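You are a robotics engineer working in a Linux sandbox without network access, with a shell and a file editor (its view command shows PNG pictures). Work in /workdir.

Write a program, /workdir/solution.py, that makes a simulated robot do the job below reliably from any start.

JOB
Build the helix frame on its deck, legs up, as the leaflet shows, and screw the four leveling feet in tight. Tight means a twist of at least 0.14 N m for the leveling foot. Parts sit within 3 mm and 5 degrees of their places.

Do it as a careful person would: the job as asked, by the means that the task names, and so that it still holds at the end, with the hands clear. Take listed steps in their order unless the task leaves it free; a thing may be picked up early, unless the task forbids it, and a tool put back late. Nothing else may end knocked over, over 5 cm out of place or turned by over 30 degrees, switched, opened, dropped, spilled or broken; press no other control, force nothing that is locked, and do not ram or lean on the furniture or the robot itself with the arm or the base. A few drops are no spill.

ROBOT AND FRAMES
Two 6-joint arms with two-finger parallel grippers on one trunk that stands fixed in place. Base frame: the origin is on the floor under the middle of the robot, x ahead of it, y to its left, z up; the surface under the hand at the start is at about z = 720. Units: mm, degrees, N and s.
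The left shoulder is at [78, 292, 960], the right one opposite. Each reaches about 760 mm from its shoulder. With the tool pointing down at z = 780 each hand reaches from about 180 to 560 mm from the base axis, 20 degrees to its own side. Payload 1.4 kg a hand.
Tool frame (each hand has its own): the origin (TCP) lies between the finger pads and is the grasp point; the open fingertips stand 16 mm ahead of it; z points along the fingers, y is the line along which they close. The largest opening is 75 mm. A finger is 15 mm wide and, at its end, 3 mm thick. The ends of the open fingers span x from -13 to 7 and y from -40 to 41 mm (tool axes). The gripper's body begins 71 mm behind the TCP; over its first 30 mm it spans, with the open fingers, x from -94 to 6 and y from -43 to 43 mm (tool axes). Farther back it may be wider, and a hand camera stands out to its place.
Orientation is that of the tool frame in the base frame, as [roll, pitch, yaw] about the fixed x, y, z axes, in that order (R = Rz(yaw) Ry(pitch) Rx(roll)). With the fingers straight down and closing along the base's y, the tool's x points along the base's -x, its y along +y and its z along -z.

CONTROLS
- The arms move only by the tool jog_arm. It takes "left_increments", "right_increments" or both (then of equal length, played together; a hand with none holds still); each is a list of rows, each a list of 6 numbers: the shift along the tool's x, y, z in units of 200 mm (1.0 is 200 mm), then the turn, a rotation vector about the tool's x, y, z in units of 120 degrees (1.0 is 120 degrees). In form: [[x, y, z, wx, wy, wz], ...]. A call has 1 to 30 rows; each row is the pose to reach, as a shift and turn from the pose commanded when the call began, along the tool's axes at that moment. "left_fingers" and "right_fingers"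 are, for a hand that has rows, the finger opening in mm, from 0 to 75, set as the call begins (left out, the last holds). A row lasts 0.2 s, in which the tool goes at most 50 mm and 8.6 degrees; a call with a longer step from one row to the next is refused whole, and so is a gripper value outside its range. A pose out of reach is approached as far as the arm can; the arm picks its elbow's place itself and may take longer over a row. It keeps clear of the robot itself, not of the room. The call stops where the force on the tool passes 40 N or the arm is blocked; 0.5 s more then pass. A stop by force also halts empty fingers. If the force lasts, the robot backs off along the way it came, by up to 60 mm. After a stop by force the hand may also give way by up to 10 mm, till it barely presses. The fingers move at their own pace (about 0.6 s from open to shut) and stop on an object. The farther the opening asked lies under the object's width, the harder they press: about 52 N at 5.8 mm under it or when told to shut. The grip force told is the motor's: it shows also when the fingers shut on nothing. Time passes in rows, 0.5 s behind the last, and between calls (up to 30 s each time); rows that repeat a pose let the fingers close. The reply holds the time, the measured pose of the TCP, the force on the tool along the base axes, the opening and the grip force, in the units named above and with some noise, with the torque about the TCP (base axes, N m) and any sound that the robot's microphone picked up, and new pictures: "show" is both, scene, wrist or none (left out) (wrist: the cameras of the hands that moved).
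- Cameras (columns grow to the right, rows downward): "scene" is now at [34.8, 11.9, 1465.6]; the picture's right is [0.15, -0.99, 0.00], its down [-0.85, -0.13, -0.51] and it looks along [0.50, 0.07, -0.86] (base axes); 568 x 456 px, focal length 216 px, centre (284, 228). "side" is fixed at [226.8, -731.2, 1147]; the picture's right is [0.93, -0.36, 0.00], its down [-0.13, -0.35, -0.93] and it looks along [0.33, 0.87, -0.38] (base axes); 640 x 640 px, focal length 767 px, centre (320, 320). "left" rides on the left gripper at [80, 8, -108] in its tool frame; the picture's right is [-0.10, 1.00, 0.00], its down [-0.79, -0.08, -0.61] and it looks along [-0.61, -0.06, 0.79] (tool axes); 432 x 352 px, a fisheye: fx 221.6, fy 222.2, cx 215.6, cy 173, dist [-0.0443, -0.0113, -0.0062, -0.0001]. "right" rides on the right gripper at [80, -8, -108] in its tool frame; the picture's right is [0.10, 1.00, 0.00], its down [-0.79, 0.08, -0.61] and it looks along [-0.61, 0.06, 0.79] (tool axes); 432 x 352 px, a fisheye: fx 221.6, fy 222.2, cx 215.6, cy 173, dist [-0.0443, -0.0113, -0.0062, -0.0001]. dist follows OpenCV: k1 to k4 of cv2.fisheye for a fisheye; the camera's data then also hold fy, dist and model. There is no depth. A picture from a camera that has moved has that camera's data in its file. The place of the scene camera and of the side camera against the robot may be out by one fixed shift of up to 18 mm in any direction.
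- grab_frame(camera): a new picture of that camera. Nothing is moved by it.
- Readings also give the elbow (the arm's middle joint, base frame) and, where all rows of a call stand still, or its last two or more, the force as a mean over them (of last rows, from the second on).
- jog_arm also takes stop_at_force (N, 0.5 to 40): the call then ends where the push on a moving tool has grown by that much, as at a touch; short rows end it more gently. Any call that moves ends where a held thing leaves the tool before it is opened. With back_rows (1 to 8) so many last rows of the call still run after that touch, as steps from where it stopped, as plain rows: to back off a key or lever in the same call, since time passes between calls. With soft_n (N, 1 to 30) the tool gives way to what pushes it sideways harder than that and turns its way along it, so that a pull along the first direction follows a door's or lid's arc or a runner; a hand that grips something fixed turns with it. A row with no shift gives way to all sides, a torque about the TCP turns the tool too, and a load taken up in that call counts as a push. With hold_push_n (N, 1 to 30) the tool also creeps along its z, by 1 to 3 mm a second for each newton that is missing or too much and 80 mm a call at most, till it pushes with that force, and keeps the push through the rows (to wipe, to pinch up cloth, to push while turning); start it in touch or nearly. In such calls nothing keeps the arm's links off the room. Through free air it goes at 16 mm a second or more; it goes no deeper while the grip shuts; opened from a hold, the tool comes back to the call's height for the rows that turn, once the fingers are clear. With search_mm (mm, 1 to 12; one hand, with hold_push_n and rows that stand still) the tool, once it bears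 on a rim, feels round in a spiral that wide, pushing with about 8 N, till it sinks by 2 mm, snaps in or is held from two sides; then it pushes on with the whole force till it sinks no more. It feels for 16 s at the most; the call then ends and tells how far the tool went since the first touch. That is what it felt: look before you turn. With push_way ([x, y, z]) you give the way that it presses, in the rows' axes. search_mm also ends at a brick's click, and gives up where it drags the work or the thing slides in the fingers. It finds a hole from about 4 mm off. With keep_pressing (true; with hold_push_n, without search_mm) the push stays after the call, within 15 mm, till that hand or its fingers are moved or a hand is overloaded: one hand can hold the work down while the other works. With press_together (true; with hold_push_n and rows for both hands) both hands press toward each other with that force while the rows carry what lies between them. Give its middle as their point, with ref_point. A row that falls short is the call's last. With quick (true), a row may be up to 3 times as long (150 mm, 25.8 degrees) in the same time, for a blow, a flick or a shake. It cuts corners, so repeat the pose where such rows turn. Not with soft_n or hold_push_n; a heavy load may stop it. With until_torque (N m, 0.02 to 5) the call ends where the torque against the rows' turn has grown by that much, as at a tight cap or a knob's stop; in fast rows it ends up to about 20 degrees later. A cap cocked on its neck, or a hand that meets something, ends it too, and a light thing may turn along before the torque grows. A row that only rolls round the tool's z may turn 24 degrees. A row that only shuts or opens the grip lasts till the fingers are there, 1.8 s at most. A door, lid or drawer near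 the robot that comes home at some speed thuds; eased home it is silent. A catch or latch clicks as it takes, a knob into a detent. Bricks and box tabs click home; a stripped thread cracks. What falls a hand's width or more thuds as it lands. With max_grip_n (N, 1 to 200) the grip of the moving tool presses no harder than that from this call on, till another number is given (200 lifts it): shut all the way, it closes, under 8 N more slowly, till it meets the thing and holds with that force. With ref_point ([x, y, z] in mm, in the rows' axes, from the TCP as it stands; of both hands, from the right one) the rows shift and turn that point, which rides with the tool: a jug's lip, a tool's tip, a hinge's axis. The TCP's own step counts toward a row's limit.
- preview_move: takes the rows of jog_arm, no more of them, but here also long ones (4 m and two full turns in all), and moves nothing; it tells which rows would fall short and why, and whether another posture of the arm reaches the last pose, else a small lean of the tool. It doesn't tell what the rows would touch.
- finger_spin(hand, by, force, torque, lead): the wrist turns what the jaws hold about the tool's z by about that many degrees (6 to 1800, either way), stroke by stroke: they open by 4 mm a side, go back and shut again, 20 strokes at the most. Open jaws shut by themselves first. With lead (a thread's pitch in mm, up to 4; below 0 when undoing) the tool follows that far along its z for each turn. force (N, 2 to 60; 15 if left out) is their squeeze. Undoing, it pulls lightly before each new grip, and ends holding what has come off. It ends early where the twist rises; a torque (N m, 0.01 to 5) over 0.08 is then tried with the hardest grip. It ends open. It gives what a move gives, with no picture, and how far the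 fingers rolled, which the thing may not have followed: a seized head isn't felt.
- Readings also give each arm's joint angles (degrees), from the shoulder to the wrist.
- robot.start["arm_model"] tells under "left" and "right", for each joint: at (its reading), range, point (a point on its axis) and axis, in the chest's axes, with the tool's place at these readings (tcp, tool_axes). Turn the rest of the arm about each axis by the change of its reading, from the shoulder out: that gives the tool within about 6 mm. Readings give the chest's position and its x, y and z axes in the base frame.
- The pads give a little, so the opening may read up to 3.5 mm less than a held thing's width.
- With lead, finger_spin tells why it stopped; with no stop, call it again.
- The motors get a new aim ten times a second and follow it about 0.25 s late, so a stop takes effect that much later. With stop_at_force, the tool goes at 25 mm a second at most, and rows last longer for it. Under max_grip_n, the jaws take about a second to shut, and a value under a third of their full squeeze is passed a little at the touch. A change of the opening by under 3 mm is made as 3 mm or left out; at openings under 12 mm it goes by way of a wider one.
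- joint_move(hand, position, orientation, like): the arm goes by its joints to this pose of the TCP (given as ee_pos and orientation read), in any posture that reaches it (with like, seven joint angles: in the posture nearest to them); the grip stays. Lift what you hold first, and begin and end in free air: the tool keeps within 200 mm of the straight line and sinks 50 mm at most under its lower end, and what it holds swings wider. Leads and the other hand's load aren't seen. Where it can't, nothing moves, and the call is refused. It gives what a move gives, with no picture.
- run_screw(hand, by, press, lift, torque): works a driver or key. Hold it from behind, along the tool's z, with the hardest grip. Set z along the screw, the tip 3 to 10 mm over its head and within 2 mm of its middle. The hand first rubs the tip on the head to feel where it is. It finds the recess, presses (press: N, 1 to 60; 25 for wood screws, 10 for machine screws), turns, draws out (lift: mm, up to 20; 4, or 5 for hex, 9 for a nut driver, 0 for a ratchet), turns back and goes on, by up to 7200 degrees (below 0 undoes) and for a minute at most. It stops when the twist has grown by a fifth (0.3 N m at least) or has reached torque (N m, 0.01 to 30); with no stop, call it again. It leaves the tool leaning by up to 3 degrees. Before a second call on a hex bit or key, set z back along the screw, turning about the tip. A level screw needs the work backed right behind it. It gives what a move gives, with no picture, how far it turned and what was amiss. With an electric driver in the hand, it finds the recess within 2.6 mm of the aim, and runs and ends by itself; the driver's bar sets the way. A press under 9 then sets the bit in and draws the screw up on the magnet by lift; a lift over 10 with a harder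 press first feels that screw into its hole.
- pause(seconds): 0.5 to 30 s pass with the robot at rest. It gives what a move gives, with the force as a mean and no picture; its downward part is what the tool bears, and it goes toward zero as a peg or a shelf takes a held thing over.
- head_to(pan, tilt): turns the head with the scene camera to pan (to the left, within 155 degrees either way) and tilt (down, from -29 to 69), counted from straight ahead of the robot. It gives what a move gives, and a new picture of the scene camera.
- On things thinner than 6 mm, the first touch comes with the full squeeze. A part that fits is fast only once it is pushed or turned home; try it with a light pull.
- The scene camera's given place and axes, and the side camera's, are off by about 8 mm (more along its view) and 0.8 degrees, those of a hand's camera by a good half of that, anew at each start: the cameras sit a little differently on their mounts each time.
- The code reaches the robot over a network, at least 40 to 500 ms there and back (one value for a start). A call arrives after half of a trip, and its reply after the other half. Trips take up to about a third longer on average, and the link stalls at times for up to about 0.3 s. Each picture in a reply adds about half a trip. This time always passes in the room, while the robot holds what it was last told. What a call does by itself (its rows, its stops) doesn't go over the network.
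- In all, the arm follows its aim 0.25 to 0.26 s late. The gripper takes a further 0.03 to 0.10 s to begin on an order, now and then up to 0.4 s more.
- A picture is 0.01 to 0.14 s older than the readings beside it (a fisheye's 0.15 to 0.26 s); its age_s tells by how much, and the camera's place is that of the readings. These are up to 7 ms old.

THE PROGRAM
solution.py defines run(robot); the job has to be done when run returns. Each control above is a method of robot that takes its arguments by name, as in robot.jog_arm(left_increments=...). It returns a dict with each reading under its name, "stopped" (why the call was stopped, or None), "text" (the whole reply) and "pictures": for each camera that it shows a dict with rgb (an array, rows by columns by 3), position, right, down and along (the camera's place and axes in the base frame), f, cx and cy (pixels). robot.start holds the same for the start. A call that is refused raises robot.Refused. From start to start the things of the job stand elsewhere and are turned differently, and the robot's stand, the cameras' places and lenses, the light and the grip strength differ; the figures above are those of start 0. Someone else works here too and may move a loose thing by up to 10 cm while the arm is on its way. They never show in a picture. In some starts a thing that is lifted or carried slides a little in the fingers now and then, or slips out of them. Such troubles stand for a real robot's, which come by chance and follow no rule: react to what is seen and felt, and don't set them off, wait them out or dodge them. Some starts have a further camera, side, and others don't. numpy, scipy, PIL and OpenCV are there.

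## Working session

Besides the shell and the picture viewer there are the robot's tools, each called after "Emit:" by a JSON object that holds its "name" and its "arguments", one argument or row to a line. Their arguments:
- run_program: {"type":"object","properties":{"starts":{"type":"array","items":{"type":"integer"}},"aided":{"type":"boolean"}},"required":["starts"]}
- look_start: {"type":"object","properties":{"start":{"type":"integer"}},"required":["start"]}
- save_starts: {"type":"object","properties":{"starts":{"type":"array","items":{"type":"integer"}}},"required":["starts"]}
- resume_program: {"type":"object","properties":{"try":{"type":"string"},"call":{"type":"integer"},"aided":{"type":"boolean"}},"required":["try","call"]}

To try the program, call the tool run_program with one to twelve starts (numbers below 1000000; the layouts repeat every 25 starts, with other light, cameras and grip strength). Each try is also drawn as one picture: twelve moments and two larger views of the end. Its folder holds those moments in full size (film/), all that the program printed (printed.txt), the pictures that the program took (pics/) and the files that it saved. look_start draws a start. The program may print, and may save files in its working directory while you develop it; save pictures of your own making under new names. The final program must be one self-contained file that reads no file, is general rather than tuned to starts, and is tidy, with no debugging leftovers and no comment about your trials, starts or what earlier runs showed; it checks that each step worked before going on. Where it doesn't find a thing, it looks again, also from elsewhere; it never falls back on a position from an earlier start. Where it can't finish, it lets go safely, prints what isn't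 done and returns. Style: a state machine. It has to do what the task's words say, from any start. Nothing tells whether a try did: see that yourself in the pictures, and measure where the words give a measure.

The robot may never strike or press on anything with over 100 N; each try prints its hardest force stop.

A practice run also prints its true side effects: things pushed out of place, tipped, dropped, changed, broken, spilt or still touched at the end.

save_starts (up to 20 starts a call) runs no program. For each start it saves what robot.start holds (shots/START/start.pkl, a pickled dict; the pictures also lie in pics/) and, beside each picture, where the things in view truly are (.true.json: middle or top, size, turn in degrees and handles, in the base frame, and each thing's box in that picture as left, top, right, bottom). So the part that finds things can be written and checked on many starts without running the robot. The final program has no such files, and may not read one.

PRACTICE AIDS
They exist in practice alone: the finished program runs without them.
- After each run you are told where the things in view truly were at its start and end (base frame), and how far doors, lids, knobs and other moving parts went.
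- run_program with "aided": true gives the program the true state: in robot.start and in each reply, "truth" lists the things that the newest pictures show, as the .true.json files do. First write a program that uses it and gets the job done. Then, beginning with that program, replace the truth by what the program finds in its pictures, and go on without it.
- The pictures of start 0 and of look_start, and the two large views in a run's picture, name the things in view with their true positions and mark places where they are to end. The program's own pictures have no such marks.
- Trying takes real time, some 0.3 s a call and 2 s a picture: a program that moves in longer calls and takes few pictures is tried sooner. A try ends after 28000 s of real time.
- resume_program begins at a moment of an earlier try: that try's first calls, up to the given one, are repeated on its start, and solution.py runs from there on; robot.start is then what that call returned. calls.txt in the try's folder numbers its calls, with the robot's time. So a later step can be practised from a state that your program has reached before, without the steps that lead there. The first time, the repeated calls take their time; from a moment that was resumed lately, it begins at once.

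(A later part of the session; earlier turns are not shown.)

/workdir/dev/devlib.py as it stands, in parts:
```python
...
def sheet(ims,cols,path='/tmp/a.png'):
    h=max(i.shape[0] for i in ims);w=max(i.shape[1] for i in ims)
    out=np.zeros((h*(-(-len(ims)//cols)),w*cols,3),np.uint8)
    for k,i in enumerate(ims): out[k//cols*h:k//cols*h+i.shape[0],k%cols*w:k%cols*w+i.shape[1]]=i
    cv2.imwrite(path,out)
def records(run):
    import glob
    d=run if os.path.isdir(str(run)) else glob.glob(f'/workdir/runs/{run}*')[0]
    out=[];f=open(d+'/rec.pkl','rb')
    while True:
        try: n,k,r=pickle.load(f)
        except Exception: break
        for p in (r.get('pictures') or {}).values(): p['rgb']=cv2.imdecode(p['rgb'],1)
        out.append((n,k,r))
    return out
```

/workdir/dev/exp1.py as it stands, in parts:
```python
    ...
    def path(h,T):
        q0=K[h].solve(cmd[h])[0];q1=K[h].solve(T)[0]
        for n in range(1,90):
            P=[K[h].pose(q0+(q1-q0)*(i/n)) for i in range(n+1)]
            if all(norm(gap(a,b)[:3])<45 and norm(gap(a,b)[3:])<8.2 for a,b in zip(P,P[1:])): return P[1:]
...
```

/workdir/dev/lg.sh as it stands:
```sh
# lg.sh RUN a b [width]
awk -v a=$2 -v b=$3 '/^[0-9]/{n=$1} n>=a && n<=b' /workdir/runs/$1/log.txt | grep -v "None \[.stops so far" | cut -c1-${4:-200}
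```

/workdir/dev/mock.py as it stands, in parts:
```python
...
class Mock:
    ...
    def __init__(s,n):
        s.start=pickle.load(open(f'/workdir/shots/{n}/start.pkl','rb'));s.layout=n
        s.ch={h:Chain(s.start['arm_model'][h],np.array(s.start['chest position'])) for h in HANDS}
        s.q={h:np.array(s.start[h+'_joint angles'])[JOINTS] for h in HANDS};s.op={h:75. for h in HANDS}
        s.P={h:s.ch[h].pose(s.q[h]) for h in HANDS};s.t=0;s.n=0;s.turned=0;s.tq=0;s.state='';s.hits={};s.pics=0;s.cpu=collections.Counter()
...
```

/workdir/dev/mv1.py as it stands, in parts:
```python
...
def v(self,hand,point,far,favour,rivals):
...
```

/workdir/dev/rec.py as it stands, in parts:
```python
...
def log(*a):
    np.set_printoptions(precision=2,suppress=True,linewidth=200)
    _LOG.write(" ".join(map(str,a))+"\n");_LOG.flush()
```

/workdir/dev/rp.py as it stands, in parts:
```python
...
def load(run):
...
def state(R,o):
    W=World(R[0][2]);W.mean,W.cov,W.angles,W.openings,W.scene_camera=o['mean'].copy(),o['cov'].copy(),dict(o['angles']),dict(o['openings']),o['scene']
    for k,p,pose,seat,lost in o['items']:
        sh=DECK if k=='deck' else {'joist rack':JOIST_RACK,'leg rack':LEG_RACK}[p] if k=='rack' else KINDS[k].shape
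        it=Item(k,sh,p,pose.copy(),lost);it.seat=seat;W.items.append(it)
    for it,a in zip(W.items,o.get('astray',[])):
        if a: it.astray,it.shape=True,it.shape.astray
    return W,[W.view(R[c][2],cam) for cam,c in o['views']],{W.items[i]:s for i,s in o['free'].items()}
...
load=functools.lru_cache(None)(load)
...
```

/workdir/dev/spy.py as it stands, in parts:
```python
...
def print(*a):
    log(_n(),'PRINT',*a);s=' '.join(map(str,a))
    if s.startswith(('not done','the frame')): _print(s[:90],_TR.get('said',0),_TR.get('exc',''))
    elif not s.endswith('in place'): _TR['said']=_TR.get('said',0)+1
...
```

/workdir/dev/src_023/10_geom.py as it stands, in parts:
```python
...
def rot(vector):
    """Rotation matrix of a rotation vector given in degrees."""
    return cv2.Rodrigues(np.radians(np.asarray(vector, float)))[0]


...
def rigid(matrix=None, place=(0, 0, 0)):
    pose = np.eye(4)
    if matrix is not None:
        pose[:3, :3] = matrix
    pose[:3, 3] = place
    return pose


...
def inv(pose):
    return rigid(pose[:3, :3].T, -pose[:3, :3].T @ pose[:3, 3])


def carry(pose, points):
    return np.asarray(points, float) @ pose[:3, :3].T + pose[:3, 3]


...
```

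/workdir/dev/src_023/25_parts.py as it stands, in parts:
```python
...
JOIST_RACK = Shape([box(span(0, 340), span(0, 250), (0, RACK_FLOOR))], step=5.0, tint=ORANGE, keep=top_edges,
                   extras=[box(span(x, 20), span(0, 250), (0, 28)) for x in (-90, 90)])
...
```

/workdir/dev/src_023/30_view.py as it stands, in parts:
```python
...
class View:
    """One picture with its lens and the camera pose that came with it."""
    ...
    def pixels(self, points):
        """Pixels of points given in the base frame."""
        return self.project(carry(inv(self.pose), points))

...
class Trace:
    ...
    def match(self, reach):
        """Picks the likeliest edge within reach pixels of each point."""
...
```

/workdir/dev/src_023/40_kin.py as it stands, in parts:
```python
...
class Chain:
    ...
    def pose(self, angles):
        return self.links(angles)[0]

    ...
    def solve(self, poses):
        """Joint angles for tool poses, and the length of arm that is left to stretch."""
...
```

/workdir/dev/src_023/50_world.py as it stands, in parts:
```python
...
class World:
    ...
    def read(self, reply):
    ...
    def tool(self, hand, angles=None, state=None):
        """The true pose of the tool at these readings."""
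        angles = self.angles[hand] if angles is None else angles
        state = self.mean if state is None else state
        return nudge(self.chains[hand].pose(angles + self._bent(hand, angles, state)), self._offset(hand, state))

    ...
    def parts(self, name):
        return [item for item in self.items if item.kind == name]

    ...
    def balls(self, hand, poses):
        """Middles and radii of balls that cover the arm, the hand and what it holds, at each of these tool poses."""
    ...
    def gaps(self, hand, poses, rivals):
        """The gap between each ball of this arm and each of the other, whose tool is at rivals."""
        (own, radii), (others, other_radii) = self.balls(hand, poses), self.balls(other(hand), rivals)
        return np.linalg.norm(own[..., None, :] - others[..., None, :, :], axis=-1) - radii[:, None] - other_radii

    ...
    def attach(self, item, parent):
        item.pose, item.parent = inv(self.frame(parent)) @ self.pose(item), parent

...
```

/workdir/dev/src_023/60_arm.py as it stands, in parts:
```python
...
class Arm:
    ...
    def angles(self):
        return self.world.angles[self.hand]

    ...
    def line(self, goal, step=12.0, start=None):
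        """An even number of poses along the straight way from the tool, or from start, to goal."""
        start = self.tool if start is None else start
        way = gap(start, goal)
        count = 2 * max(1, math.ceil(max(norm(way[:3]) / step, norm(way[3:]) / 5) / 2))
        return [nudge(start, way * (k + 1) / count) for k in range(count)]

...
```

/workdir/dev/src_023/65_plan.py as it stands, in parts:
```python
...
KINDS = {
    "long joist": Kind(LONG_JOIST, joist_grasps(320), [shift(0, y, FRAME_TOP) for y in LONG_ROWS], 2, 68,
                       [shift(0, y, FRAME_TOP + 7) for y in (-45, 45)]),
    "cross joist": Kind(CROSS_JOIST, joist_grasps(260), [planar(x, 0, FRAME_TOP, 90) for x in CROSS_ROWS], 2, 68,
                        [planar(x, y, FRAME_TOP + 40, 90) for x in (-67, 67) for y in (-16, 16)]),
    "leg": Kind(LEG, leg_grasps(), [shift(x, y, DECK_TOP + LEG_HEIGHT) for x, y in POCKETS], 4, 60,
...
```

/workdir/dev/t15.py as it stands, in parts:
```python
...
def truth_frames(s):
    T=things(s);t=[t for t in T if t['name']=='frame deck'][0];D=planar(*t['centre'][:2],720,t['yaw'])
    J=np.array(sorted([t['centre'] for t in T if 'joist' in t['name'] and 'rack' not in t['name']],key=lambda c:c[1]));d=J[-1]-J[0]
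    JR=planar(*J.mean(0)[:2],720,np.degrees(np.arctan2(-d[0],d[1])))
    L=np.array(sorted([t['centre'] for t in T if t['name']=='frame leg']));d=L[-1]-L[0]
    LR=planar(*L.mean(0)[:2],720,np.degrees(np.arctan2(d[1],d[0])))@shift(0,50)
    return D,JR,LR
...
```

```bash
cd /workdir/dev; cat > t2.py <<'E'
import pickle,glob,sys,re,os
for d in sorted(glob.glob(f'/workdir/runs/{sys.argv[1]}_start*')):
    f=open(d+'/rec.pkl','rb');n=-1
    states={}
    for l in open(d+'/log.txt'):
        m=re.match(r'(\d+) == (\w+)',l)
        if m: states[int(m[1])]=m[2]
    out=[]
    while True:
        try: name,k,r=pickle.load(f)
        except Exception: break
        n+=1
        for key in r:
            if 'out of reach' in key or 'short' in key:
                st=states[max([a for a in states if a<n] or [min(states)])]
                rows=len(k.get('left_increments') or k.get('right_increments') or [])
                out.append(f"   {n} {st} {key[:5]} /{rows} {r[key]}")
    print(os.path.basename(d),n,len(out));print('\n'.join(out[:8]))
E
python3 t2.py 023 | grep -v '^$' | cut -c1-200
```

```text
023_start154 612 0
023_start163 634 0
023_start164 546 0
023_start166 649 0
023_start167 615 0
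023_start169 571 0
023_start170 110 3
   78 bring left  /20 row 16 (row 16: the arm would meet the other arm; short by 4.0 mm and 0.0 degrees)
   79 recover right /10 row 1 (row 1: the arm would meet the other arm; short by 4.0 mm and 2.0 degrees)
   80 survey left  /15 row 12 (row 12: joint 4 at its end (1 is at the shoulder); short by 7.0 mm and 1.0 degrees)
023_start171 589 0
023_start172 629 0
023_start174 610 0
023_start176 643 0
023_start179 598 0
```

```bash
cd /workdir/dev; for r in 022 021 020; do python3 t2.py $r | grep -v '^$' | grep -v ' 0$' | cut -c1-200; done
```

```text
Traceback (most recent call last):
  File "/workdir/dev/t2.py", line 3, in <module>
    f=open(d+'/rec.pkl','rb');n=-1
FileNotFoundError: [Errno 2] No such file or directory: '/workdir/runs/021_start15/rec.pkl'
```

```bash
cd /workdir/dev; ls ../runs | tr '\n' ' '; echo; du -sh ../runs; df -h /workdir | tail -1; ls ../runs/*/rec.pkl | wc -l; grep -l "held up" ../runs/*/log.txt; python3 t2.py 022 | tr '\n' ' '
```

```text
003_start2 004_start0 005_start18 005_start2 005_start21 005_start6 006_start18 006_start6 007_start18 007_start2 007_start21 007_start6 008_start2 008_start43 008_start6 009_start2 009_start21 009_start23 009_start4 009_start43 009_start6 010_start11 010_start43 010_start6 011_start29 011_start30 011_start32 011_start33 011_start35 011_start41 011_start42 011_start48 012_start0 012_start11 012_start18 012_start6 013_start0 013_start11 013_start6 014_start11 014_start6 015_start11 016_start51 016_start52 016_start53 016_start54 016_start55 016_start57 016_start58 016_start60 016_start67 016_start70 016_start72 016_start75 017_start0 018_start0 018_start11 018_start12 018_start14 018_start16 018_start17 018_start18 018_start2 018_start22 018_start4 018_start6 018_start8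 019_start101 019_start104 019_start105 019_start108 019_start109 019_start110 019_start113 019_start115 019_start117 019_start120 019_start122 019_start124 020_start104 020_start109 020_start127 020_start128 020_start131 020_start132 020_start136 020_start139 020_start141 020_start144 020_start146 020_start148 021_start15 022_start150 022_start151 022_start152 022_start153 022_start154 022_start155 022_start157 022_start158 022_start159 022_start160 022_start165 022_start173 023_start154 023_start163 023_start164 023_start166 023_start167 023_start169 023_start170 023_start171 023_start172 023_start174 023_start176 023_start179 
8.2G	../runs
/dev/vda        252G   11G   71G  13% /
108
../runs/023_start170/log.txt
../runs/023_start174/log.txt
022_start150 569 0  022_start151 694 0  022_start152 569 0  022_start153 598 0  022_start154 380 0  022_start155 712 0  022_start157 590 0  022_start158 559 0  022_start159 609 0  022_start160 620 0  022_start165 622 0  022_start173 605 0  
```

```bash
cd /workdir/dev; grep -B6 -A12 "held up" ../runs/023_start174/log.txt | cut -c1-200; for r in 020 019 018; do python3 t2.py $r | grep -v '^$' | grep -v ' 0$' | cut -c1-200; done
```

```text
356   moved foot [-0.3 -4.2 -7.3 -9.1 33.2 -0.7] T est-true [-5.0 -6.3 -7.1] z875 tilt 6/35
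356 PRINT the foot lies otherwise in the fingers than thought
356 == choose t=1158 cpu=75 tries=1.5 
356 == carry_on t=1158 cpu=75 tries=1.75 foot right seat 0 stop 0 passed False score 21.0
356 == bring t=1158 cpu=75 tries=1.75 
359   ! jog_arm stopped in row 15 (left hand): the arm was blocked (forearm on something outside); the commanded pose is now the measured one ['the left forearm leant on something, up to 12 N', 'stopp
359 PRINT the left arm was held up on its way
359 == recover t=1172 cpu=76 tries=2.75 
360   ! jog_arm None ['the left forearm leant on something, up to 4 N']
360 == survey t=1175 cpu=76 tries=2.75 
  locate deck 0.81
  locate joist rack 0.96
  locate leg rack 0.97
365 look s   ok 0.86/998 inn [-0.6 -1.5 -1.1 0.1 -0.0 -0.0]
366 look l  W ok 0.84/1097 inn [1.5 -1.9 -0.7 0.2 0.3 0.1]
367 look l  W ok 0.88/914 inn [0.6 -0.4 1.2 0.2 -0.1 0.1]
369 look r  W ok 0.82/948 inn [-1.4 -0.4 0.4 0.1 0.0 -0.2]
369 == draw_deck t=1202 cpu=82 tries=2.75 
  pull 254.0 [352.7 -147.1] -88.9 [0.0 0.0 0.0]
018_start22 422 90
   59 bring left  /26 row 17 (row 17: the arm would meet the other arm; short by 15.0 mm and 2.0 degrees)
   63 seat right /16 row 1 (row 1: the arm would meet the other arm; short by 10.0 mm and 2.0 degrees)
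   64 seat right /16 row 3 (row 3: the arm would meet the other arm; short by 6.0 mm and 2.0 degrees)
   66 seat right /13 row 1 (row 1: the arm would meet the other arm; short by 10.0 mm and 3.0 degrees)
   67 seat right /29 row 1 (row 1: the arm would meet the other arm; short by 8.0 mm and 2.0 degrees)
   68 seat right /16 row 1 (row 1: the arm would meet the other arm; short by 16.0 mm and 2.0 degrees)
   70 seat right /23 row 1 (row 1: the arm would meet the other arm; short by 6.0 mm and 2.0 degrees)
   71 seat right /16 row 1 (row 1: the arm would meet the other arm; short by 16.0 mm and 2.0 degrees)
```

```bash
cd /workdir/dev; for d in ../runs/023_start*; do [ $d = ../runs/023_start170 ] && continue; echo $d; grep -E "PRINT|  ! |DROP|EXC" $d/log.txt | grep -v "stops so far" | grep -v "in place" | cut -c1-200; done; grep -n "BALL\|LIMB" src/*.py | head -20
```

```text
../runs/023_start154
297 PRINT the foot didn't go home
612 PRINT the frame is built and its feet are tight
../runs/023_start163
259 PRINT the foot lies otherwise in the fingers than thought
263 PRINT the foot lies otherwise in the fingers than thought
450 PRINT the fingers are off the foot
634 PRINT the frame is built and its feet are tight
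../runs/023_start164
186 PRINT the leg lies otherwise in the fingers than thought
546 PRINT the frame is built and its feet are tight
../runs/023_start166
93 PRINT the long joist didn't go home
386 PRINT the foot didn't go home
418 PRINT the foot didn't go home
649 PRINT the frame is built and its feet are tight
../runs/023_start167
390 PRINT the foot didn't go home
615 PRINT the frame is built and its feet are tight
../runs/023_start169
51 PRINT the long joist lies otherwise in the fingers than thought
73 PRINT the long joist lies otherwise in the fingers than thought
264 PRINT the foot lies otherwise in the fingers than thought
571 PRINT the frame is built and its feet are tight
../runs/023_start171
44 PRINT the long joist lies otherwise in the fingers than thought
589 PRINT the frame is built and its feet are tight
../runs/023_start172
16 PRINT the deck is not where it was
387 PRINT the foot lies otherwise in the fingers than thought
629 PRINT the frame is built and its feet are tight
../runs/023_start174
356 PRINT the foot lies otherwise in the fingers than thought
359   ! jog_arm stopped in row 15 (left hand): the arm was blocked (forearm on something outside); the commanded pose is now the measured one ['the left forearm leant on something, up to 12 N', 'stopp
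359 PRINT the left arm was held up on its way
360   ! jog_arm None ['the left forearm leant on something, up to 4 N']
371   ! jog_arm None ['the left forearm leant on something, up to 34 N']
372   ! joint_move None ['the left forearm leant on something, up to 23 N']
374 PRINT the foot lies otherwise in the fingers than thought
375   ! jog_arm None ['the left forearm leant on something, up to 19 N']
610 PRINT the frame is built and its feet are tight
../runs/023_start176
211 PRINT the fingers missed the leg
363 PRINT the foot lies otherwise in the fingers than thought
643 PRINT the frame is built and its feet are tight
../runs/023_start179
92 PRINT the cross joist lies otherwise in the fingers than thought
212 PRINT the leg lies otherwise in the fingers than thought
216 PRINT the leg lies otherwise in the fingers than thought
598 PRINT the frame is built and its feet are tight
src/25_parts.py:106:BALL = np.array([unit(np.array(corner)) for corner in itertools.product((-1, 0, 1), repeat=3) if any(corner)]) * 1.05
src/25_parts.py:110:HAND_BALLS = np.array([(-44, 0, -190, 38), (-44, 0, -140, 38), (90, 0, -115, 32), (35, 0, -116, 18),  # middle and radius
src/25_parts.py:112:FINGER_BALLS = np.array([(-5, 2, -2, 20), (-20, 8, -38, 28), (-70, 8, -52, 26)], float)
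src/25_parts.py:113:LIMB_BALLS = np.vstack([np.linspace(*np.eye(5)[:2], 5, False), np.linspace(*np.eye(5)[1:3], 6), np.eye(5)[3:]])  # shares of the bones
src/25_parts.py:114:LIMB_RADIUS = 45.0
src/25_parts.py:138:        shapes += [middle + radius * BALL for middle in carry(eye, middles)]
src/50_world.py:131:        finger = FINGER_BALLS + (0, (held.width if held else 75) / 2, 0, 0)
src/50_world.py:133:        balls = np.vstack([HAND_BALLS, finger, finger * (1, -1, 1, 1), *load])
src/50_world.py:135:        middles = np.concatenate([LIMB_BALLS @ bones, carry_all(poses, balls[:, :3])], -2)
src/50_world.py:136:        return middles, np.r_[[LIMB_RADIUS] * len(LIMB_BALLS), balls[:, 3]]
src/65_plan.py:220:        getters, balls = np.flatnonzero(gets > NEVER / 2), HAND_BALLS[[1, 2, 4, 5, 6, 7]]
src/65_plan.py:253:            gaps, limbs = world.gaps(giver, tools[few], takers[few]), len(LIMB_BALLS)
```

```bash
cd /workdir/dev; sh lg.sh 023_start174 345 380 260; grep -c leant ../runs/*/log.txt | grep -v ":0"; cat > t1.py <<'E'
from rp import *
R,O=load('023_start174')
for n in [353,354,355,356,357,358,359,360,370,371,372,373,374,375,376]:
    name,k,r=R[n]
    print(n,name,{a:(len(v) if isinstance(v,list) else v) for a,v in k.items()},r['stopped'])
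    print('    L',np.array(r['left_ee_pos']),np.array(r['left_orientation']),np.array(r['left_joint angles']),np.array(r['left_elbow']))
    print('    R',np.array(r['right_ee_pos']),np.array(r['right_orientation']),np.array(r['right_joint angles']))
print(R[359][2]['text'])
E
python3 t1.py
```

```text
345   torque 0.43 1460 lag6 2.7 F [2.0 -1.2 1.7] 27.4
346   torque 0.54 1463 lag6 3.6 F [2.3 -0.2 2.9] 27.4
348 look r   ok 0.82/732 inn [-0.8 -0.5 -0.6 0.2 -0.2 0.2]
    fit_known 1 (1.0, 1.0, array([0., 0., 0.])) 1.38 [0.0 0.0 1.0 438.9 -26.9 835.1]
    fit_known 1 (2.5, 3.0, array([0., 0., 0.])) 1.38 [0.0 0.0 1.0 438.8 -27.0 834.7]
    fit_known 1 (4.0, 30.0, array([0., 0., 0.])) 1.38 [0.0 0.1 1.0 439.1 -27.1 835.2]
348   moved foot [0.0 0.0 -0.6 0.0 0.0 0.0] T est-true [-1.0 1.1 -0.9] z830 tilt 0/0
348 PRINT foot 2 is in place
348 == choose t=1123 cpu=71 tries=0 
348 == take t=1123 cpu=73 tries=0.25 foot right seat 0 stop 0 passed False score 15.2 grasp 1184 w30.0 [-0.0 -0.3 -1.0 0.0 4.3 10.2] axis [-0.0 0.0 1.0]
349 look r   ok 0.84/437 inn [-0.4 0.4 1.3 0.1 -0.1 -0.1]
    fit_known 1 (1.0, 1.0, array([-0.,  0.,  0.])) 1.39 [-0.0 0.0 1.0 487.2 -466.1 744.6]
    fit_known 1 (2.5, 3.0, array([-0.,  0.,  0.])) 1.39 [-0.1 -0.0 1.0 487.1 -466.1 744.5]
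349   moved foot [-0.2 0.2 -0.2 -0.1 0.1 -0.0] T est-true [3.5 -0.1 -0.4] z739 tilt 0/2
350 look r   ok 0.81/345 inn [0.1 0.1 0.2 0.1 0.0 -0.0]
352   clasp True 28.6 err [-1.4 1.5 -1.4 0.1 0.3 0.0]
353 == choose t=1147 cpu=73 tries=0.25 
353 == carry_on t=1147 cpu=73 tries=0.5 foot right seat 0 stop 0 passed False score 21.0
353 == bring t=1147 cpu=73 tries=0.5 
355 look l  W ok 0.78/766 inn [-0.0 0.3 -0.5 -0.0 0.2 0.1]
356 look r +  ok 0.81/888 inn [-2.2 -0.4 -1.6 0.1 -0.7 0.1] | leg 0.63/119 d[-0.4 0.1 0.1 0.1 0.2 -0.2] T est-true [-1.0 -1.0 0.1] z779 tilt 0/0
    fit_known 2 (1.0, 2.5, array([-0.27,  0.96, -0.02])) 1.12 [0.1 0.0 1.0 264.8 -30.0 879.5]
    fit_known 2 (4.0, 12.0, array([-0.27,  0.96, -0.02])) 1.10 [0.1 0.0 1.0 265.2 -29.8 878.9]
    fit_known 2 (4.0, 30.0, array([-0.,  0., -0.])) 1.26 [0.5 0.2 0.8 263.9 -34.7 872.8]
356   moved foot [-0.3 -4.2 -7.3 -9.1 33.2 -0.7] T est-true [-5.0 -6.3 -7.1] z875 tilt 6/35
356 PRINT the foot lies otherwise in the fingers than thought
356 == choose t=1158 cpu=75 tries=1.5 
356 == carry_on t=1158 cpu=75 tries=1.75 foot right seat 0 stop 0 passed False score 21.0
356 == bring t=1158 cpu=75 tries=1.75 
359   ! jog_arm stopped in row 15 (left hand): the arm was blocked (forearm on something outside); the commanded pose is now the measured one ['the left forearm leant on something, up to 12 N', 'stopped in row 15 (left hand): the arm was blocked (forearm on so
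359 PRINT the left arm was held up on its way
359 == recover t=1172 cpu=76 tries=2.75 
360   ! jog_arm None ['the left forearm leant on something, up to 4 N']
360 == survey t=1175 cpu=76 tries=2.75 
  locate deck 0.81
  locate joist rack 0.96
  locate leg rack 0.97
365 look s   ok 0.86/998 inn [-0.6 -1.5 -1.1 0.1 -0.0 -0.0]
366 look l  W ok 0.84/1097 inn [1.5 -1.9 -0.7 0.2 0.3 0.1]
367 look l  W ok 0.88/914 inn [0.6 -0.4 1.2 0.2 -0.1 0.1]
369 look r  W ok 0.82/948 inn [-1.4 -0.4 0.4 0.1 0.0 -0.2]
369 == draw_deck t=1202 cpu=82 tries=2.75 
  pull 254.0 [352.7 -147.1] -88.9 [0.0 0.0 0.0]
369 == choose t=1202 cpu=82 tries=2.75 
369 == carry_on t=1202 cpu=82 tries=3.0 foot right seat 0 stop 0 passed False score 21.0
369 == bring t=1202 cpu=82 tries=3.0 
371   ! jog_arm None ['the left forearm leant on something, up to 34 N']
372   ! joint_move None ['the left forearm leant on something, up to 23 N']
373 look l  W ok 0.79/838 inn [0.8 0.6 -0.2 0.1 0.5 -0.1]
374 look r +  ok 0.77/448 inn [0.7 1.1 -1.0 0.0 -0.5 -0.0] | leg 0.63/126 d[0.1 -0.1 -0.0 -0.0 -0.0 -0.2] T est-true [-0.9 -1.1 0.1] z779 tilt 0/0
    fit_known 2 (1.0, 2.5, array([-0.97,  0.25, -0.  ])) 0.41 [0.0 0.0 1.0 261.3 -32.3 881.0]
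    fit_known 2 (4.0, 12.0, array([-0.97,  0.25, -0.  ])) 0.73 [-0.1 -0.5 0.9 260.8 -32.3 885.5]
    fit_known 2 (4.0, 30.0, array([-0.,  0., -0.])) 0.74 [-0.2 -0.5 0.9 260.3 -30.8 885.6]
374   moved foot [-0.5 -0.2 6.9 29.6 -8.4 0.1] T est-true [-0.6 0.9 -1.7] z882 tilt 33/30
374 PRINT the foot lies otherwise in the fingers than thought
374 == choose t=1214 cpu=84 tries=4.0 
374 == carry_on t=1214 cpu=84 tries=4.25 foot right seat 0 stop 0 passed False score 21.0
374 == bring t=1214 cpu=84 tries=4.25 
375   ! jog_arm None ['the left forearm leant on something, up to 19 N']
377 look l  W ok 0.77/753 inn [0.0 -0.0 -0.0 0.0 0.1 0.0]
378 look r +  ok 0.85/874 inn [-1.9 -0.8 -1.5 0.1 -0.6 -0.0] | leg 0.74/145 d[-0.0 0.0 0.0 -0.0 0.1 0.3] T est-true [-1.1 -1.1 0.1] z779 tilt 0/0
    fit_known 2 (1.0, 2.5, array([-0.52,  0.85,  0.02])) 0.91 [0.0 -0.0 1.0 258.5 -30.6 883.7]
    fit_known 2 (4.0, 12.0, array([-0.52,  0.85,  0.02])) 0.94 [0.0 -0.0 1.0 257.3 -30.5 884.3]
    fit_known 2 (4.0, 30.0, array([-0.,  0.,  0.])) 0.90 [0.0 0.0 1.0 258.0 -30.1 884.2]
378   moved foot [-0.6 -0.5 0.8 0.1 0.0 -0.0] T est-true [-0.9 -0.8 -2.3] z880 tilt 5/1
378 == seat t=1229 cpu=86 tries=4.25 
380 look r +  ok 0.87/871 inn [-1.1 -0.9 -1.1 0.1 -0.3 0.2] | leg 0.71/135 d[-0.1 -0.0 0.1 -0.1 0.2 0.1] T est-true [-1.2 -1.2 0.2] z779 tilt 0/0
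    fit_known 2 (1.0, 2.5, array([-0.52,  0.86, -0.  ])) 1.04 [0.0 0.0 1.0 260.4 -30.7 857.6]
380   moved foot [-1.7 -1.2 0.4 -1.2 2.2 0.0] T est-true [-2.5 -2.0 -1.4] z853 tilt 6/3
380   misfit [0.0 -3.1 16.9] F [-1.0 0.3 -0.4]
../runs/018_start22/log.txt:3
../runs/023_start174/log.txt:5
353 jog_arm {'right_increments': 10} None
    L [276.9 307.7 983.1] [-177.3    0.   177.3] [ -2.9  -2.2   0.  106.1  76.4  87.3  -5.6] [  69.8  300.  1223.9]
    R [ 492.7 -465.8  794.1] [177.9  17.8  99.4] [-20.4  46.1   0.   82.2  40.8 104.3  58.5]
354 jog_arm {'show': 'wrist', 'right_increments': 22} None
    L [276.9 307.7 983.1] [-177.3    0.   177.3] [ -2.9  -2.2   0.  106.1  76.4  87.3  -5.6] [  69.8  300.  1223.9]
    R [266.4 -23.8 892.7] [-178.9   16.9 -161. ] [ 54.3  14.3   0.  107.7  44.7 100.6  34.2]
355 jog_arm {'left_fingers': 75.0, 'show': 'wrist', 'left_increments': 14} None
    L [237.5  92.4 957.7] [176.6  61.  101.4] [ 31.6 -36.8   0.  152.   11.8  53.3 -26.2] [ -58.1  372.1 1170.8]
    R [266.3 -24.  892.6] [-178.9   16.9 -161. ] [ 54.3  14.3   0.  107.8  44.7 100.6  34.2]
356 grab_frame {'camera': 'left'} NoneTraceback (most recent call last):
  File "/workdir/dev/t1.py", line 6, in <module>
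    print('    L',np.array(r['left_ee_pos']),np.array(r['left_orientation']),np.array(r['left_joint angles']),np.array(r['left_elbow']))
                           ~^^^^^^^^^^^^^^^
KeyError: 'left_ee_pos'
```

View /workdir/runs/023_start174/film.png

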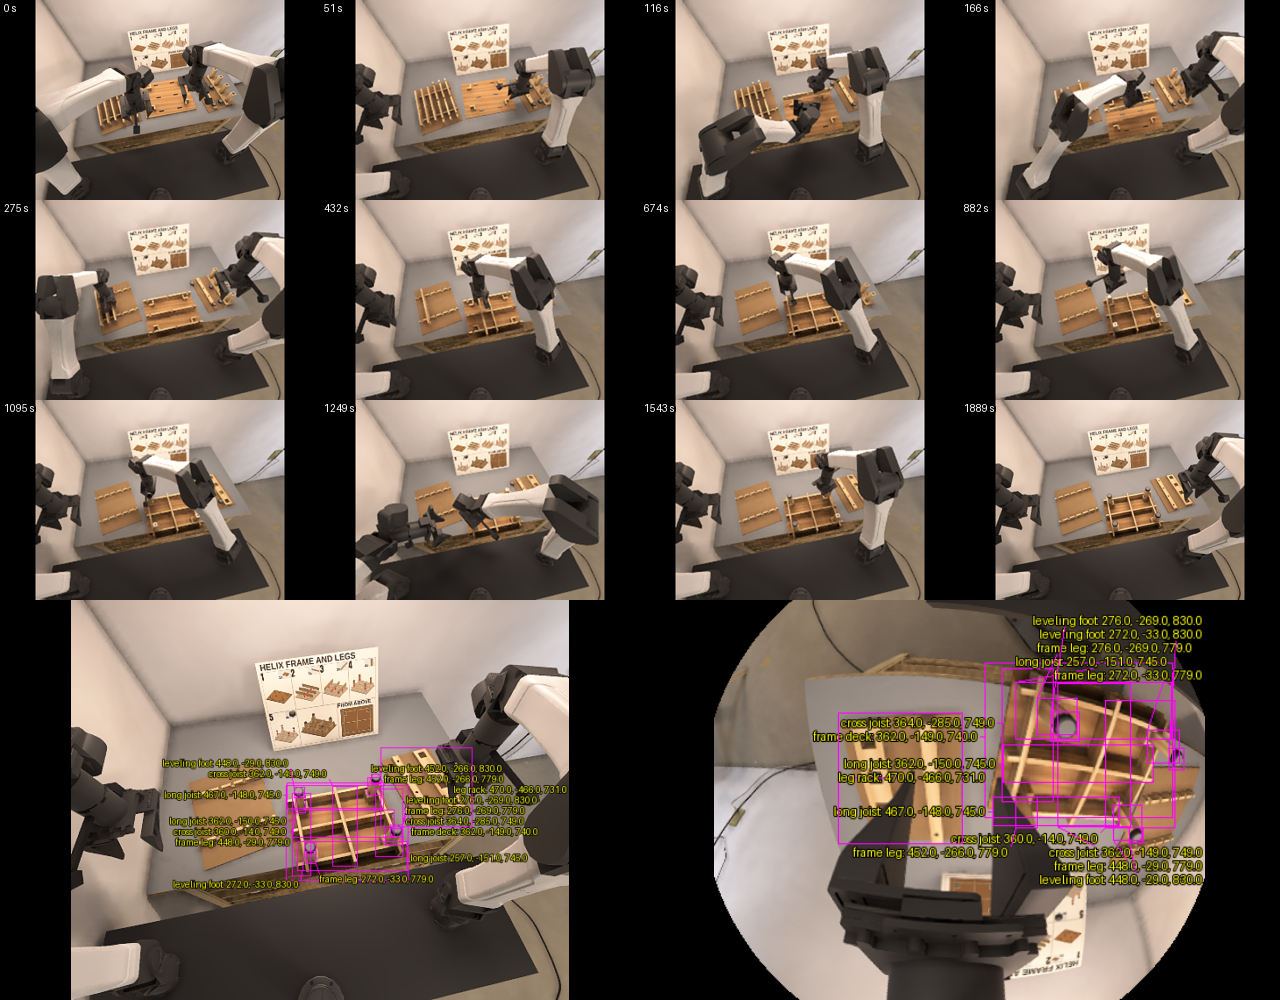

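```bash
cd /workdir/dev; cat > t1.py <<'E'
from rp import *
R,O=load('023_start174')
for n in [357,358,359,360,370,371,372,375,376,377]:
    name,k,r=R[n]
    if 'left_ee_pos' not in r: continue
    print(n,name,{a:(len(v) if isinstance(v,list) else v) for a,v in k.items()},r['stopped'])
    print('    L',np.array(r['left_ee_pos']),np.array(r['left_orientation']),np.array(r['left_joint angles']),np.array(r['left_elbow']))
    print('    R',np.array(r['right_ee_pos']),np.array(r['right_orientation']),np.array(r['right_joint angles']))
print(R[359][2]['text'])
E
python3 t1.py; grep leant ../runs/018_start22/log.txt | cut -c1-200; grep -n -A12 "def fences" src/*.py; cat ../runs/023_start174/printed.txt | tail -5; ls ../runs/023_start174
```

```text
357 jog_arm {'left_increments': 14} None
    L [278.1 303.1 982.6] [-176.8    1.   176.3] [ -2.1  -2.8   0.  106.7  75.5  86.7  -5.8] [  66.9  300.  1224.1]
    R [266.1 -24.1 892.5] [-178.9   16.9 -160.9] [ 54.3  14.2   0.  107.8  44.7 100.6  34.2]
358 jog_arm {'show': 'wrist', 'right_increments': 12} None
    L [278.3 303.2 982.7] [-176.8    1.   176.4] [ -2.1  -2.8   0.  106.6  75.5  86.7  -5.8] [  66.9  300.  1224.1]
    R [266.6 -33.2 900.8] [-173.8   50.5  -98.5] [ 44.5 -10.1   0.  144.7  -1.6  67.9 -24.4]
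359 jog_arm {'left_fingers': 75.0, 'show': 'wrist', 'left_increments': 19} stopped in row 15 (left hand): the arm was blocked (forearm on something outside); the commanded pose is now the measured one
    L [ 218.8   64.2 1065.8] [178.5  49.3 118.2] [ 54.4 -30.    0.  118.3  42.6  85.9  -4.8] [  -4.9  391.1 1189.1]
    R [266.2 -33.2 900.4] [-173.9   50.4  -98.6] [ 44.6 -10.1   0.  144.8  -1.5  68.  -24.4]
360 jog_arm {'right_increments': 10} None
    L [ 218.9   64.3 1065.8] [178.5  49.3 118.2] [ 54.4 -30.    0.  118.3  42.6  86.   -4.8] [  -4.9  391.1 1189.1]
    R [265.9 -33.6 945.9] [-174.3   49.5  -99.6] [ 44.9 -15.    0.  136.5  12.3  69.  -23.8]
370 jog_arm {'show': 'wrist', 'right_increments': 15} None
    L [282.9 302.7 977.3] [-177.6    0.5  177.2] [ -1.7  -1.4   0.  106.5  74.6  87.5  -4.5] [  73.   299.9 1224. ]
    R [267.4 -34.4 898.9] [-173.5   49.7  -98.1] [ 44.5  -9.7   0.  144.5  -1.1  68.2 -25. ]
371 jog_arm {'left_fingers': 75.0, 'show': 'wrist', 'left_increments': 19} None
    L [213.2  60.  973.2] [178.7  48.4 117.6] [ 56.1 -31.3   0.  139.6  23.3  86.6  -4.2] [  -5.   397.2 1186. ]
    R [267.  -34.4 898.7] [-173.5   49.7  -98. ] [ 44.5  -9.7   0.  144.6  -1.1  68.2 -25. ]
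372 joint_move {'hand': 'left', 'position': 3, 'orientation': 3, 'like': 7} None
    L [212.3  60.6 969. ] [178.7  48.3 117.6] [ 56.2 -31.4   0.  140.5  22.7  86.6  -4.1] [  -5.   396.8 1185.2]
    R [266.9 -34.4 898.7] [-173.5   49.7  -98. ] [ 44.5  -9.7   0.  144.6  -1.1  68.2 -25.1]
375 jog_arm {'left_increments': 19} None
    L [277.7 307.8 981.7] [-177.1   -0.1  177.1] [ -3.1  -1.9   0.  106.2  76.1  87.1  -6. ] [  71.   301.1 1223.8]
    R [266.6 -34.2 898.1] [-173.5   49.7  -98. ] [ 44.5  -9.7   0.  144.7  -1.1  68.2 -25.1]
376 jog_arm {'show': 'wrist', 'right_increments': 10} None
    L [277.8 307.6 981.6] [-177.1   -0.1  177.1] [ -3.   -2.    0.  106.2  76.1  87.1  -5.9] [  71.   301.1 1223.8]
    R [260.1 -26.2 897.5] [ 179.6   21.8 -145.7] [ 54.9   7.7   0.  115.5  36.1  97.1  19.2]
377 jog_arm {'left_fingers': 75.0, 'show': 'wrist', 'left_increments': 15} None
    L [232.2  94.7 962.1] [176.5  61.2 100.4] [ 31.4 -38.5   0.  151.6  14.3  52.4 -27. ] [ -63.   374.9 1167. ]
    R [260.2 -25.8 897.7] [ 179.6   21.8 -145.7] [ 54.9   7.7   0.  115.5  36.1  97.1  19.2]
clock: 1171.5
left_ee_pos: [218.8, 64.2, 1065.8]
left_orientation: [178.5, 49.3, 118.2]
left_contact_force: [-0.1, 1.0, -0.7]
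left_torque: [-0.03, -0.03, 0.03]
left_opening: 75.0
left_grasp_force: 0.0
left_joint angles: [54.4, -30.0, 0.0, 118.3, 42.6, 85.9, -4.8]
left_elbow: [-4.9, 391.1, 1189.1]
right_ee_pos: [266.2, -33.2, 900.4]
right_orientation: [-173.9, 50.4, -98.6]
right_contact_force: [-0.8, 0.5, -0.5]
right_torque: [0.0, 0.0, 0.03]
right_opening: 28.3
right_grasp_force: 41.4
right_joint angles: [44.6, -10.1, 0.0, 144.8, -1.5, 68.0, -24.4]
right_elbow: [40.9, -317.9, 1220.0]
left joints allow a turn about the tool's z of: [120.0, -130.0]
the left forearm leant on something, up to 12 N
chest position: [-0.0, -0.1, 960.1]
chest axes: [[1.0, 0.0, 0.0], [0.0, 1.0, 0.0001], [0.0, -0.0001, 1.0]]
head pan, tilt: [-11.3, 59.9]
stops so far: 1
stopped in row 15 (left hand): the arm was blocked (forearm on something outside); the commanded pose is now the measured one
60   ! joint_move stopped (right hand): the arm was blocked; the commanded pose is now the measured one ['the left forearm leant on something, up to 13 N', 'stops so far: 1', 'stopped (right hand): th
123   ! joint_move stopped (right hand): the arm was blocked; the commanded pose is now the measured one ['the left forearm leant on something, up to 28 N', 'stops so far: 2', 'stopped (right hand): t
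184   ! joint_move stopped (right hand): the arm was blocked; the commanded pose is now the measured one ['the left forearm leant on something, up to 19 N', 'stops so far: 3', 'stopped (right hand): t
src/62_relief.py:30:def fences(deck, joist_rack):
src/62_relief.py-31-    """Blocks that keep the hands off the robot's own plate, shoulders and neck, the leaflet behind the deck and the wall."""
src/62_relief.py-32-    back = carry(deck, DECK.blocks[0])[:, 0].max() + 28
src/62_relief.py-33-    left = carry(joist_rack, JOIST_RACK.blocks[0])[:, 1].max() + 90
src/62_relief.py-34-    boxes = [box((-100, 145), span(0, 820), (TABLE, 865)), box((-100, 1000), (max(left, 440), 850), (TABLE, 1500))]
src/62_relief.py-35-    boxes += [box((-100, 120), span(y, 120), (TABLE, 1050)) for y in (-300, 300)] + [box((-100, 100), span(0, 240), (TABLE, 1500))]
src/62_relief.py-36-    boxes += [box((back + 0.4 * h, 1000), span(deck[1, 3] - 30, 520), (TABLE, TABLE + h + 20)) for h in range(0, 280, 20)]
src/62_relief.py-37-    return [corners(block) for block in boxes]
the frame is built and its feet are tight 3 
calls.txt
film
film.png
log.txt
obs.stream
pics
printed.txt
rec.pkl
solution.py
```

```bash
cd /workdir/dev; cat > t3.py <<'E'
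from devlib import *
import t15
ims=[]
for n in range(25):
    s=pickle.load(open(f'/workdir/shots/{n}/start.pkl','rb'));v=View(s['pictures']['scene']);v.pose=v.given
    F=t15.truth_frames(n)
    xs=np.arange(800,100,-2.);ys=np.arange(800,200,-2.)
    P=np.dstack([*np.meshgrid(xs,ys,indexing='ij'),np.full((len(xs),len(ys)),720.)])
    uv=v.pixels(P.reshape(-1,3)).reshape(len(xs),len(ys),2).astype(np.float32)
    im=cv2.remap(v.rgb[:,:,::-1].copy(),uv[...,0],uv[...,1],cv2.INTER_CUBIC)
    left=carry(F[1],JOIST_RACK.blocks[0])[:,1].max()+90
    for y,c in((440,(0,0,255)),(left,(0,255,0))):
        for r in range(0,350,14): cv2.line(im,(int((800-y)/2),r),(int((800-y)/2),r+4),c,1)
    cv2.putText(im,f'{n} {left:.0f} d{F[0][1,3]:.0f}',(5,20),0,.6,(0,255,255),2);ims.append(cv2.resize(im,None,fx=.85,fy=.85))
sheet(ims,7)
E
python3 t3.py
```

```text
(no output)
```

View /tmp/a.png

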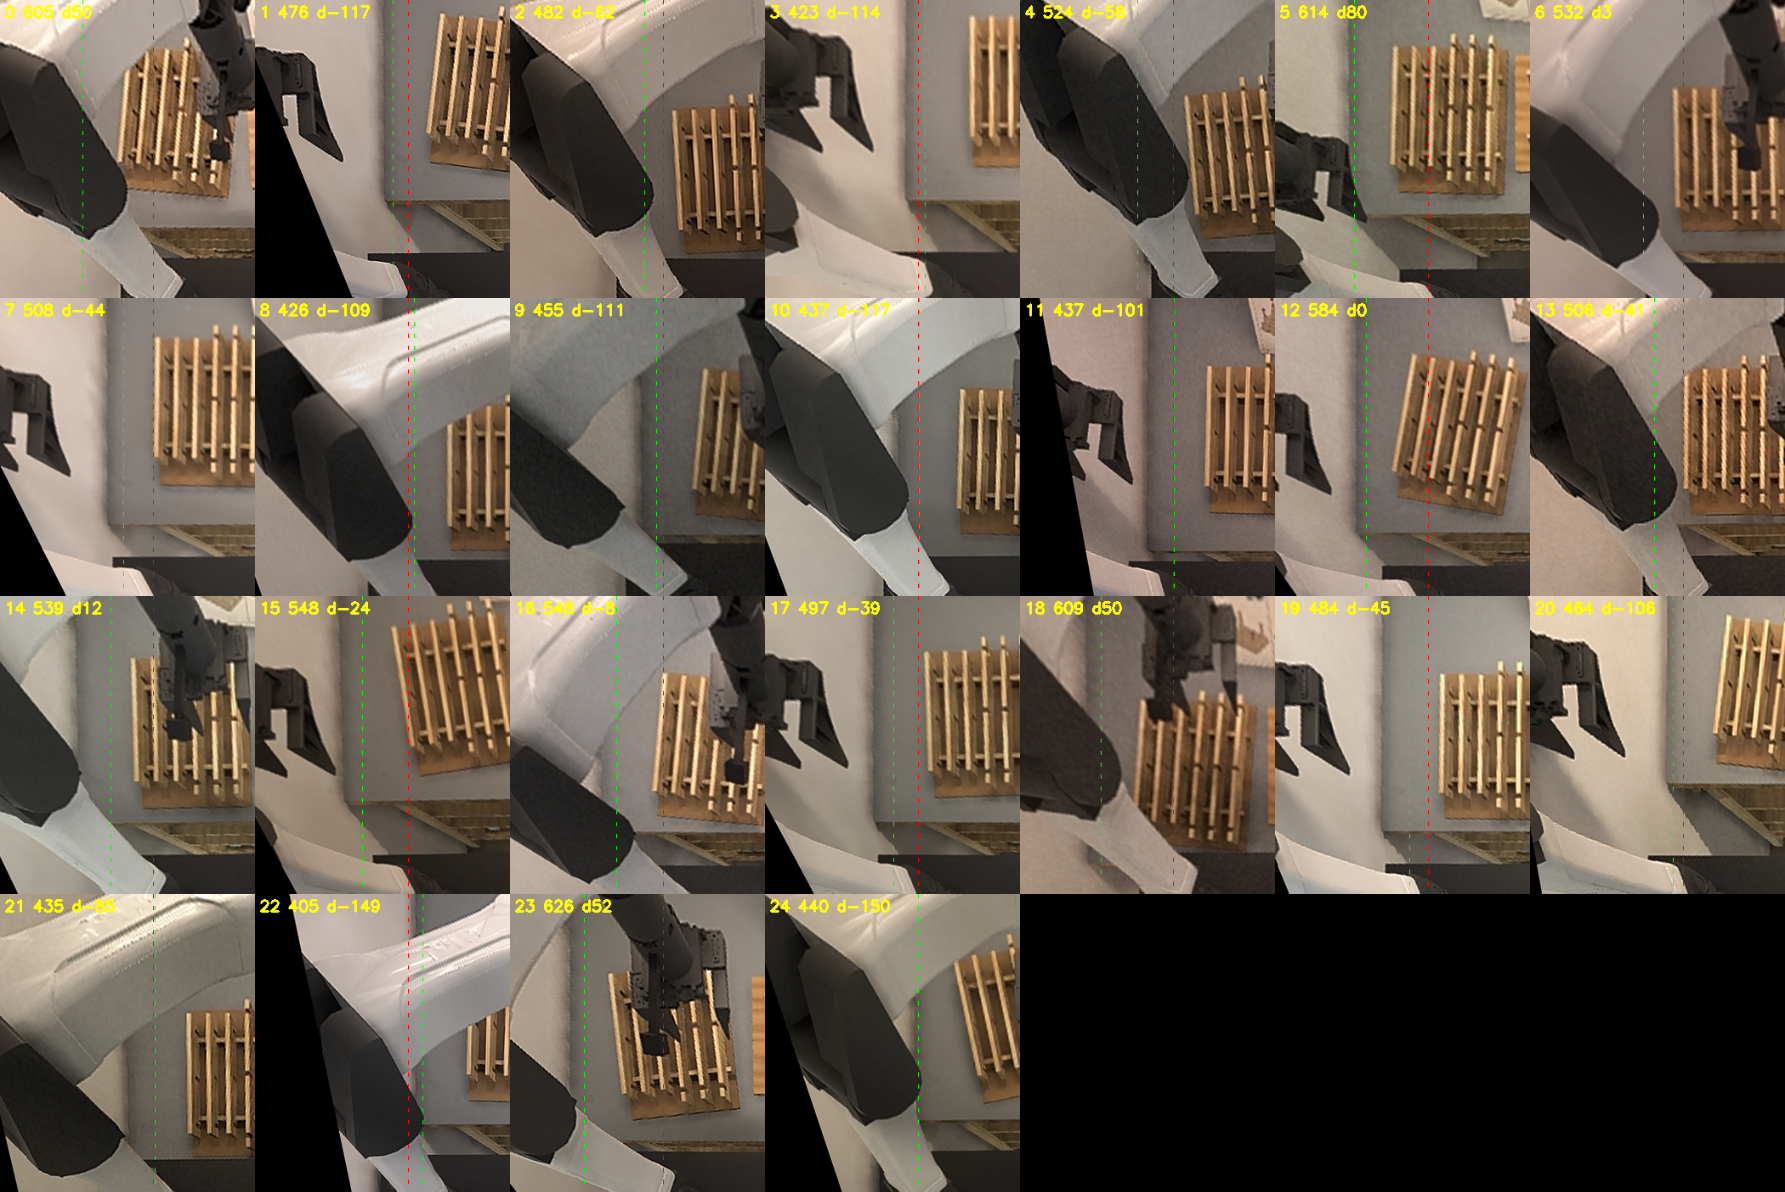

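```bash
cd /workdir/dev; sed -n 100,118p src/25_parts.py; cat > t1.py <<'E'
from rp import *
R,O=load('023_start170')
o=next(o for o in O if o['n']==74);W,V,F=state(R,o)
W.read(R[77][2]);part=W.parts('long joist')[0]
for it in W.parts('long joist'):
    if it.parent=='deck': part=it
W.attach(part,'right');part.width=8.5
part.pose=inv(KINDS['long joist'].grasps[160])
for n in (67,68,78):
    r=R[n][2]
    if 'left_ee_pos' not in r: continue
    W.read(r)
    g=W.gaps('left',W.tool('left'),W.tool('right'));i,j=np.unravel_index(g.argmin(),g.shape)
    print(n,g.min(),i,j,W.balls('left',W.tool('left'))[0][i],W.balls('right',W.tool('right'))[0][j],np.sort(g.ravel())[:6])
    print([np.unravel_index(k,g.shape) for k in np.argsort(g.ravel())[:6]])
# rows of call 78
W.read(R[77][2]);ch=W.chains['left'];P0=ch.pose(W.angles['left'])
for k,row in enumerate(R[78][1]['left_increments']):
    P=P0@rigid(rot(np.array(row[3:])*120),np.array(row[:3])*200);q=ch.solve(P)[0];T=W.tool('left',q)
    g=W.gaps('left',T,W.tool('right'));print(k+1,P[:3,3],q,round(g.min()),np.unravel_index(g.argmin(),g.shape))
print(W.mean[W.slots['left','base']],W.mean[W.slots['right','base']],W.mean[W.slots['left','zero']],W.mean[W.slots['right','zero']])
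E
python3 t1.py
```

```text
             for h in (-125, -155, -190)]
    return np.array(finger, float), np.array(body + camera + stalk + wrist, float)


FINGER_POINTS, BODY_POINTS = make_hand_points()
FINGER_LAYERS = [FINGER_POINTS[np.isin(FINGER_POINTS[:, 2], levels)] for levels in itertools.pairwise(np.unique(FINGER_POINTS[:, 2]))]
BALL = np.array([unit(np.array(corner)) for corner in itertools.product((-1, 0, 1), repeat=3) if any(corner)]) * 1.05
HAND_CORNERS = np.array([(x, side * y, z) for side in (1, -1) for x, y, z in (
    (7, 28, 16), (-10, 28, 16), (7, 48, -50), (-102, 48, -48), (-94, 46, -100), (108, 24, -98), (108, 24, -132))], float)
CAMERA = np.array([80.0, 0, -108])
HAND_BALLS = np.array([(-44, 0, -190, 38), (-44, 0, -140, 38), (90, 0, -115, 32), (35, 0, -116, 18),  # middle and radius
                       *((x, y, -80, 36) for x in (-68, -18) for y in (-22, 22))], float)
FINGER_BALLS = np.array([(-5, 2, -2, 20), (-20, 8, -38, 28), (-70, 8, -52, 26)], float)
LIMB_BALLS = np.vstack([np.linspace(*np.eye(5)[:2], 5, False), np.linspace(*np.eye(5)[1:3], 6), np.eye(5)[3:]])  # shares of the bones
LIMB_RADIUS = 45.0


def hand_points(opening):
    finger = FINGER_POINTS + (0, opening / 2, 0)
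67 46.20569885159421 23 15 [ 349.19  -30.73 1012.43] [423.74 -86.11 965.17] [46.21 59.35 59.9  60.48 60.69 65.  ]
[(np.int64(23), np.int64(15)), (np.int64(18), np.int64(15)), (np.int64(26), np.int64(15)), (np.int64(21), np.int64(15)), (np.int64(22), np.int64(15)), (np.int64(17), np.int64(15))]
78 42.06311925517663 26 9 [ 328.8  -137.35 1064.36] [ 377.9  -238.93 1071.75] [42.06 43.82 46.48 46.85 55.65 61.19]
[(np.int64(26), np.int64(9)), (np.int64(26), np.int64(8)), (np.int64(12), np.int64(6)), (np.int64(12), np.int64(7)), (np.int64(17), np.int64(8)), (np.int64(26), np.int64(10))]
1 [285.48 302.27 981.26] [  0.03  -0.31 104.67  75.97  90.59  -1.02] 267 (np.int64(26), np.int64(35))
2 [285.48 302.27 981.26] [  0.03  -0.31 104.67  75.97  90.59  -1.02] 267 (np.int64(26), np.int64(35))
3 [304.02 285.72 981.87] [  5.     2.33 101.61  74.82  93.28   3.1 ] 248 (np.int64(24), np.int64(35))
4 [321.46 265.89 982.18] [ 9.98  4.97 98.54 73.66 95.96  7.22] 226 (np.int64(24), np.int64(35))
5 [337.31 242.86 982.22] [14.95  7.61 95.49 72.5  98.63 11.34] 203 (np.int64(24), np.int64(35))
6 [351.12 216.79 982.01] [ 19.93  10.24  92.44  71.32 101.29  15.46] 180 (np.int64(24), np.int64(35))
7 [362.44 187.88 981.59] [ 24.91  12.86  89.4   70.14 103.94  19.59] 157 (np.int64(24), np.int64(35))
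8 [370.84 156.43 980.99] [ 29.89  15.48  86.37  68.94 106.58  23.71] 137 (np.int64(24), np.int64(35))
9 [375.95 122.75 980.25] [ 34.88  18.09  83.35  67.73 109.2   27.84] 116 (np.int64(25), np.int64(15))
10 [377.39  87.25 979.42] [ 39.87  20.69  80.34  66.51 111.82  31.97] 84 (np.int64(25), np.int64(15))
11 [374.88  50.35 978.53] [ 44.86  23.28  77.36  65.27 114.43  36.1 ] 55 (np.int64(25), np.int64(15))
12 [368.15  12.55 977.63] [ 49.86  25.86  74.38  64.02 117.03  40.23] 34 (np.int64(24), np.int64(15))
13 [357.03 -25.63 976.76] [ 54.86  28.43  71.43  62.75 119.62  44.37] 20 (np.int64(24), np.int64(15))
14 [341.37 -63.65 975.96] [ 59.86  30.98  68.51  61.46 122.2   48.51] 32 (np.int64(24), np.int64(15))
15 [ 321.13 -100.91  975.27] [ 64.87  33.53  65.6   60.16 124.77  52.65] 34 (np.int64(26), np.int64(9))
16 [ 321.13 -100.91  975.27] [ 64.87  33.53  65.6   60.16 124.77  52.65] 34 (np.int64(26), np.int64(9))
17 [ 322.04 -102.08  946.21] [ 64.82  33.72  71.91  53.63 124.76  52.61] 35 (np.int64(12), np.int64(7))
18 [ 321.59 -100.31  917.26] [ 64.78  33.91  78.22  47.11 124.74  52.56] 38 (np.int64(24), np.int64(19))
19 [ 321.59 -100.31  917.26] [ 64.78  33.91  78.22  47.11 124.74  52.56] 38 (np.int64(24), np.int64(19))
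20 [ 321.59 -100.31  917.26] [ 64.78  33.91  78.22  47.11 124.74  52.56] 38 (np.int64(24), np.int64(19))
[-9.72  5.03 -0.76] [-3.27  4.44  0.62] [-0.67 -0.37 -0.27 -1.52  0.44  2.  ] [ 0.49 -1.11  1.16 -1.94  0.24  1.79]
```

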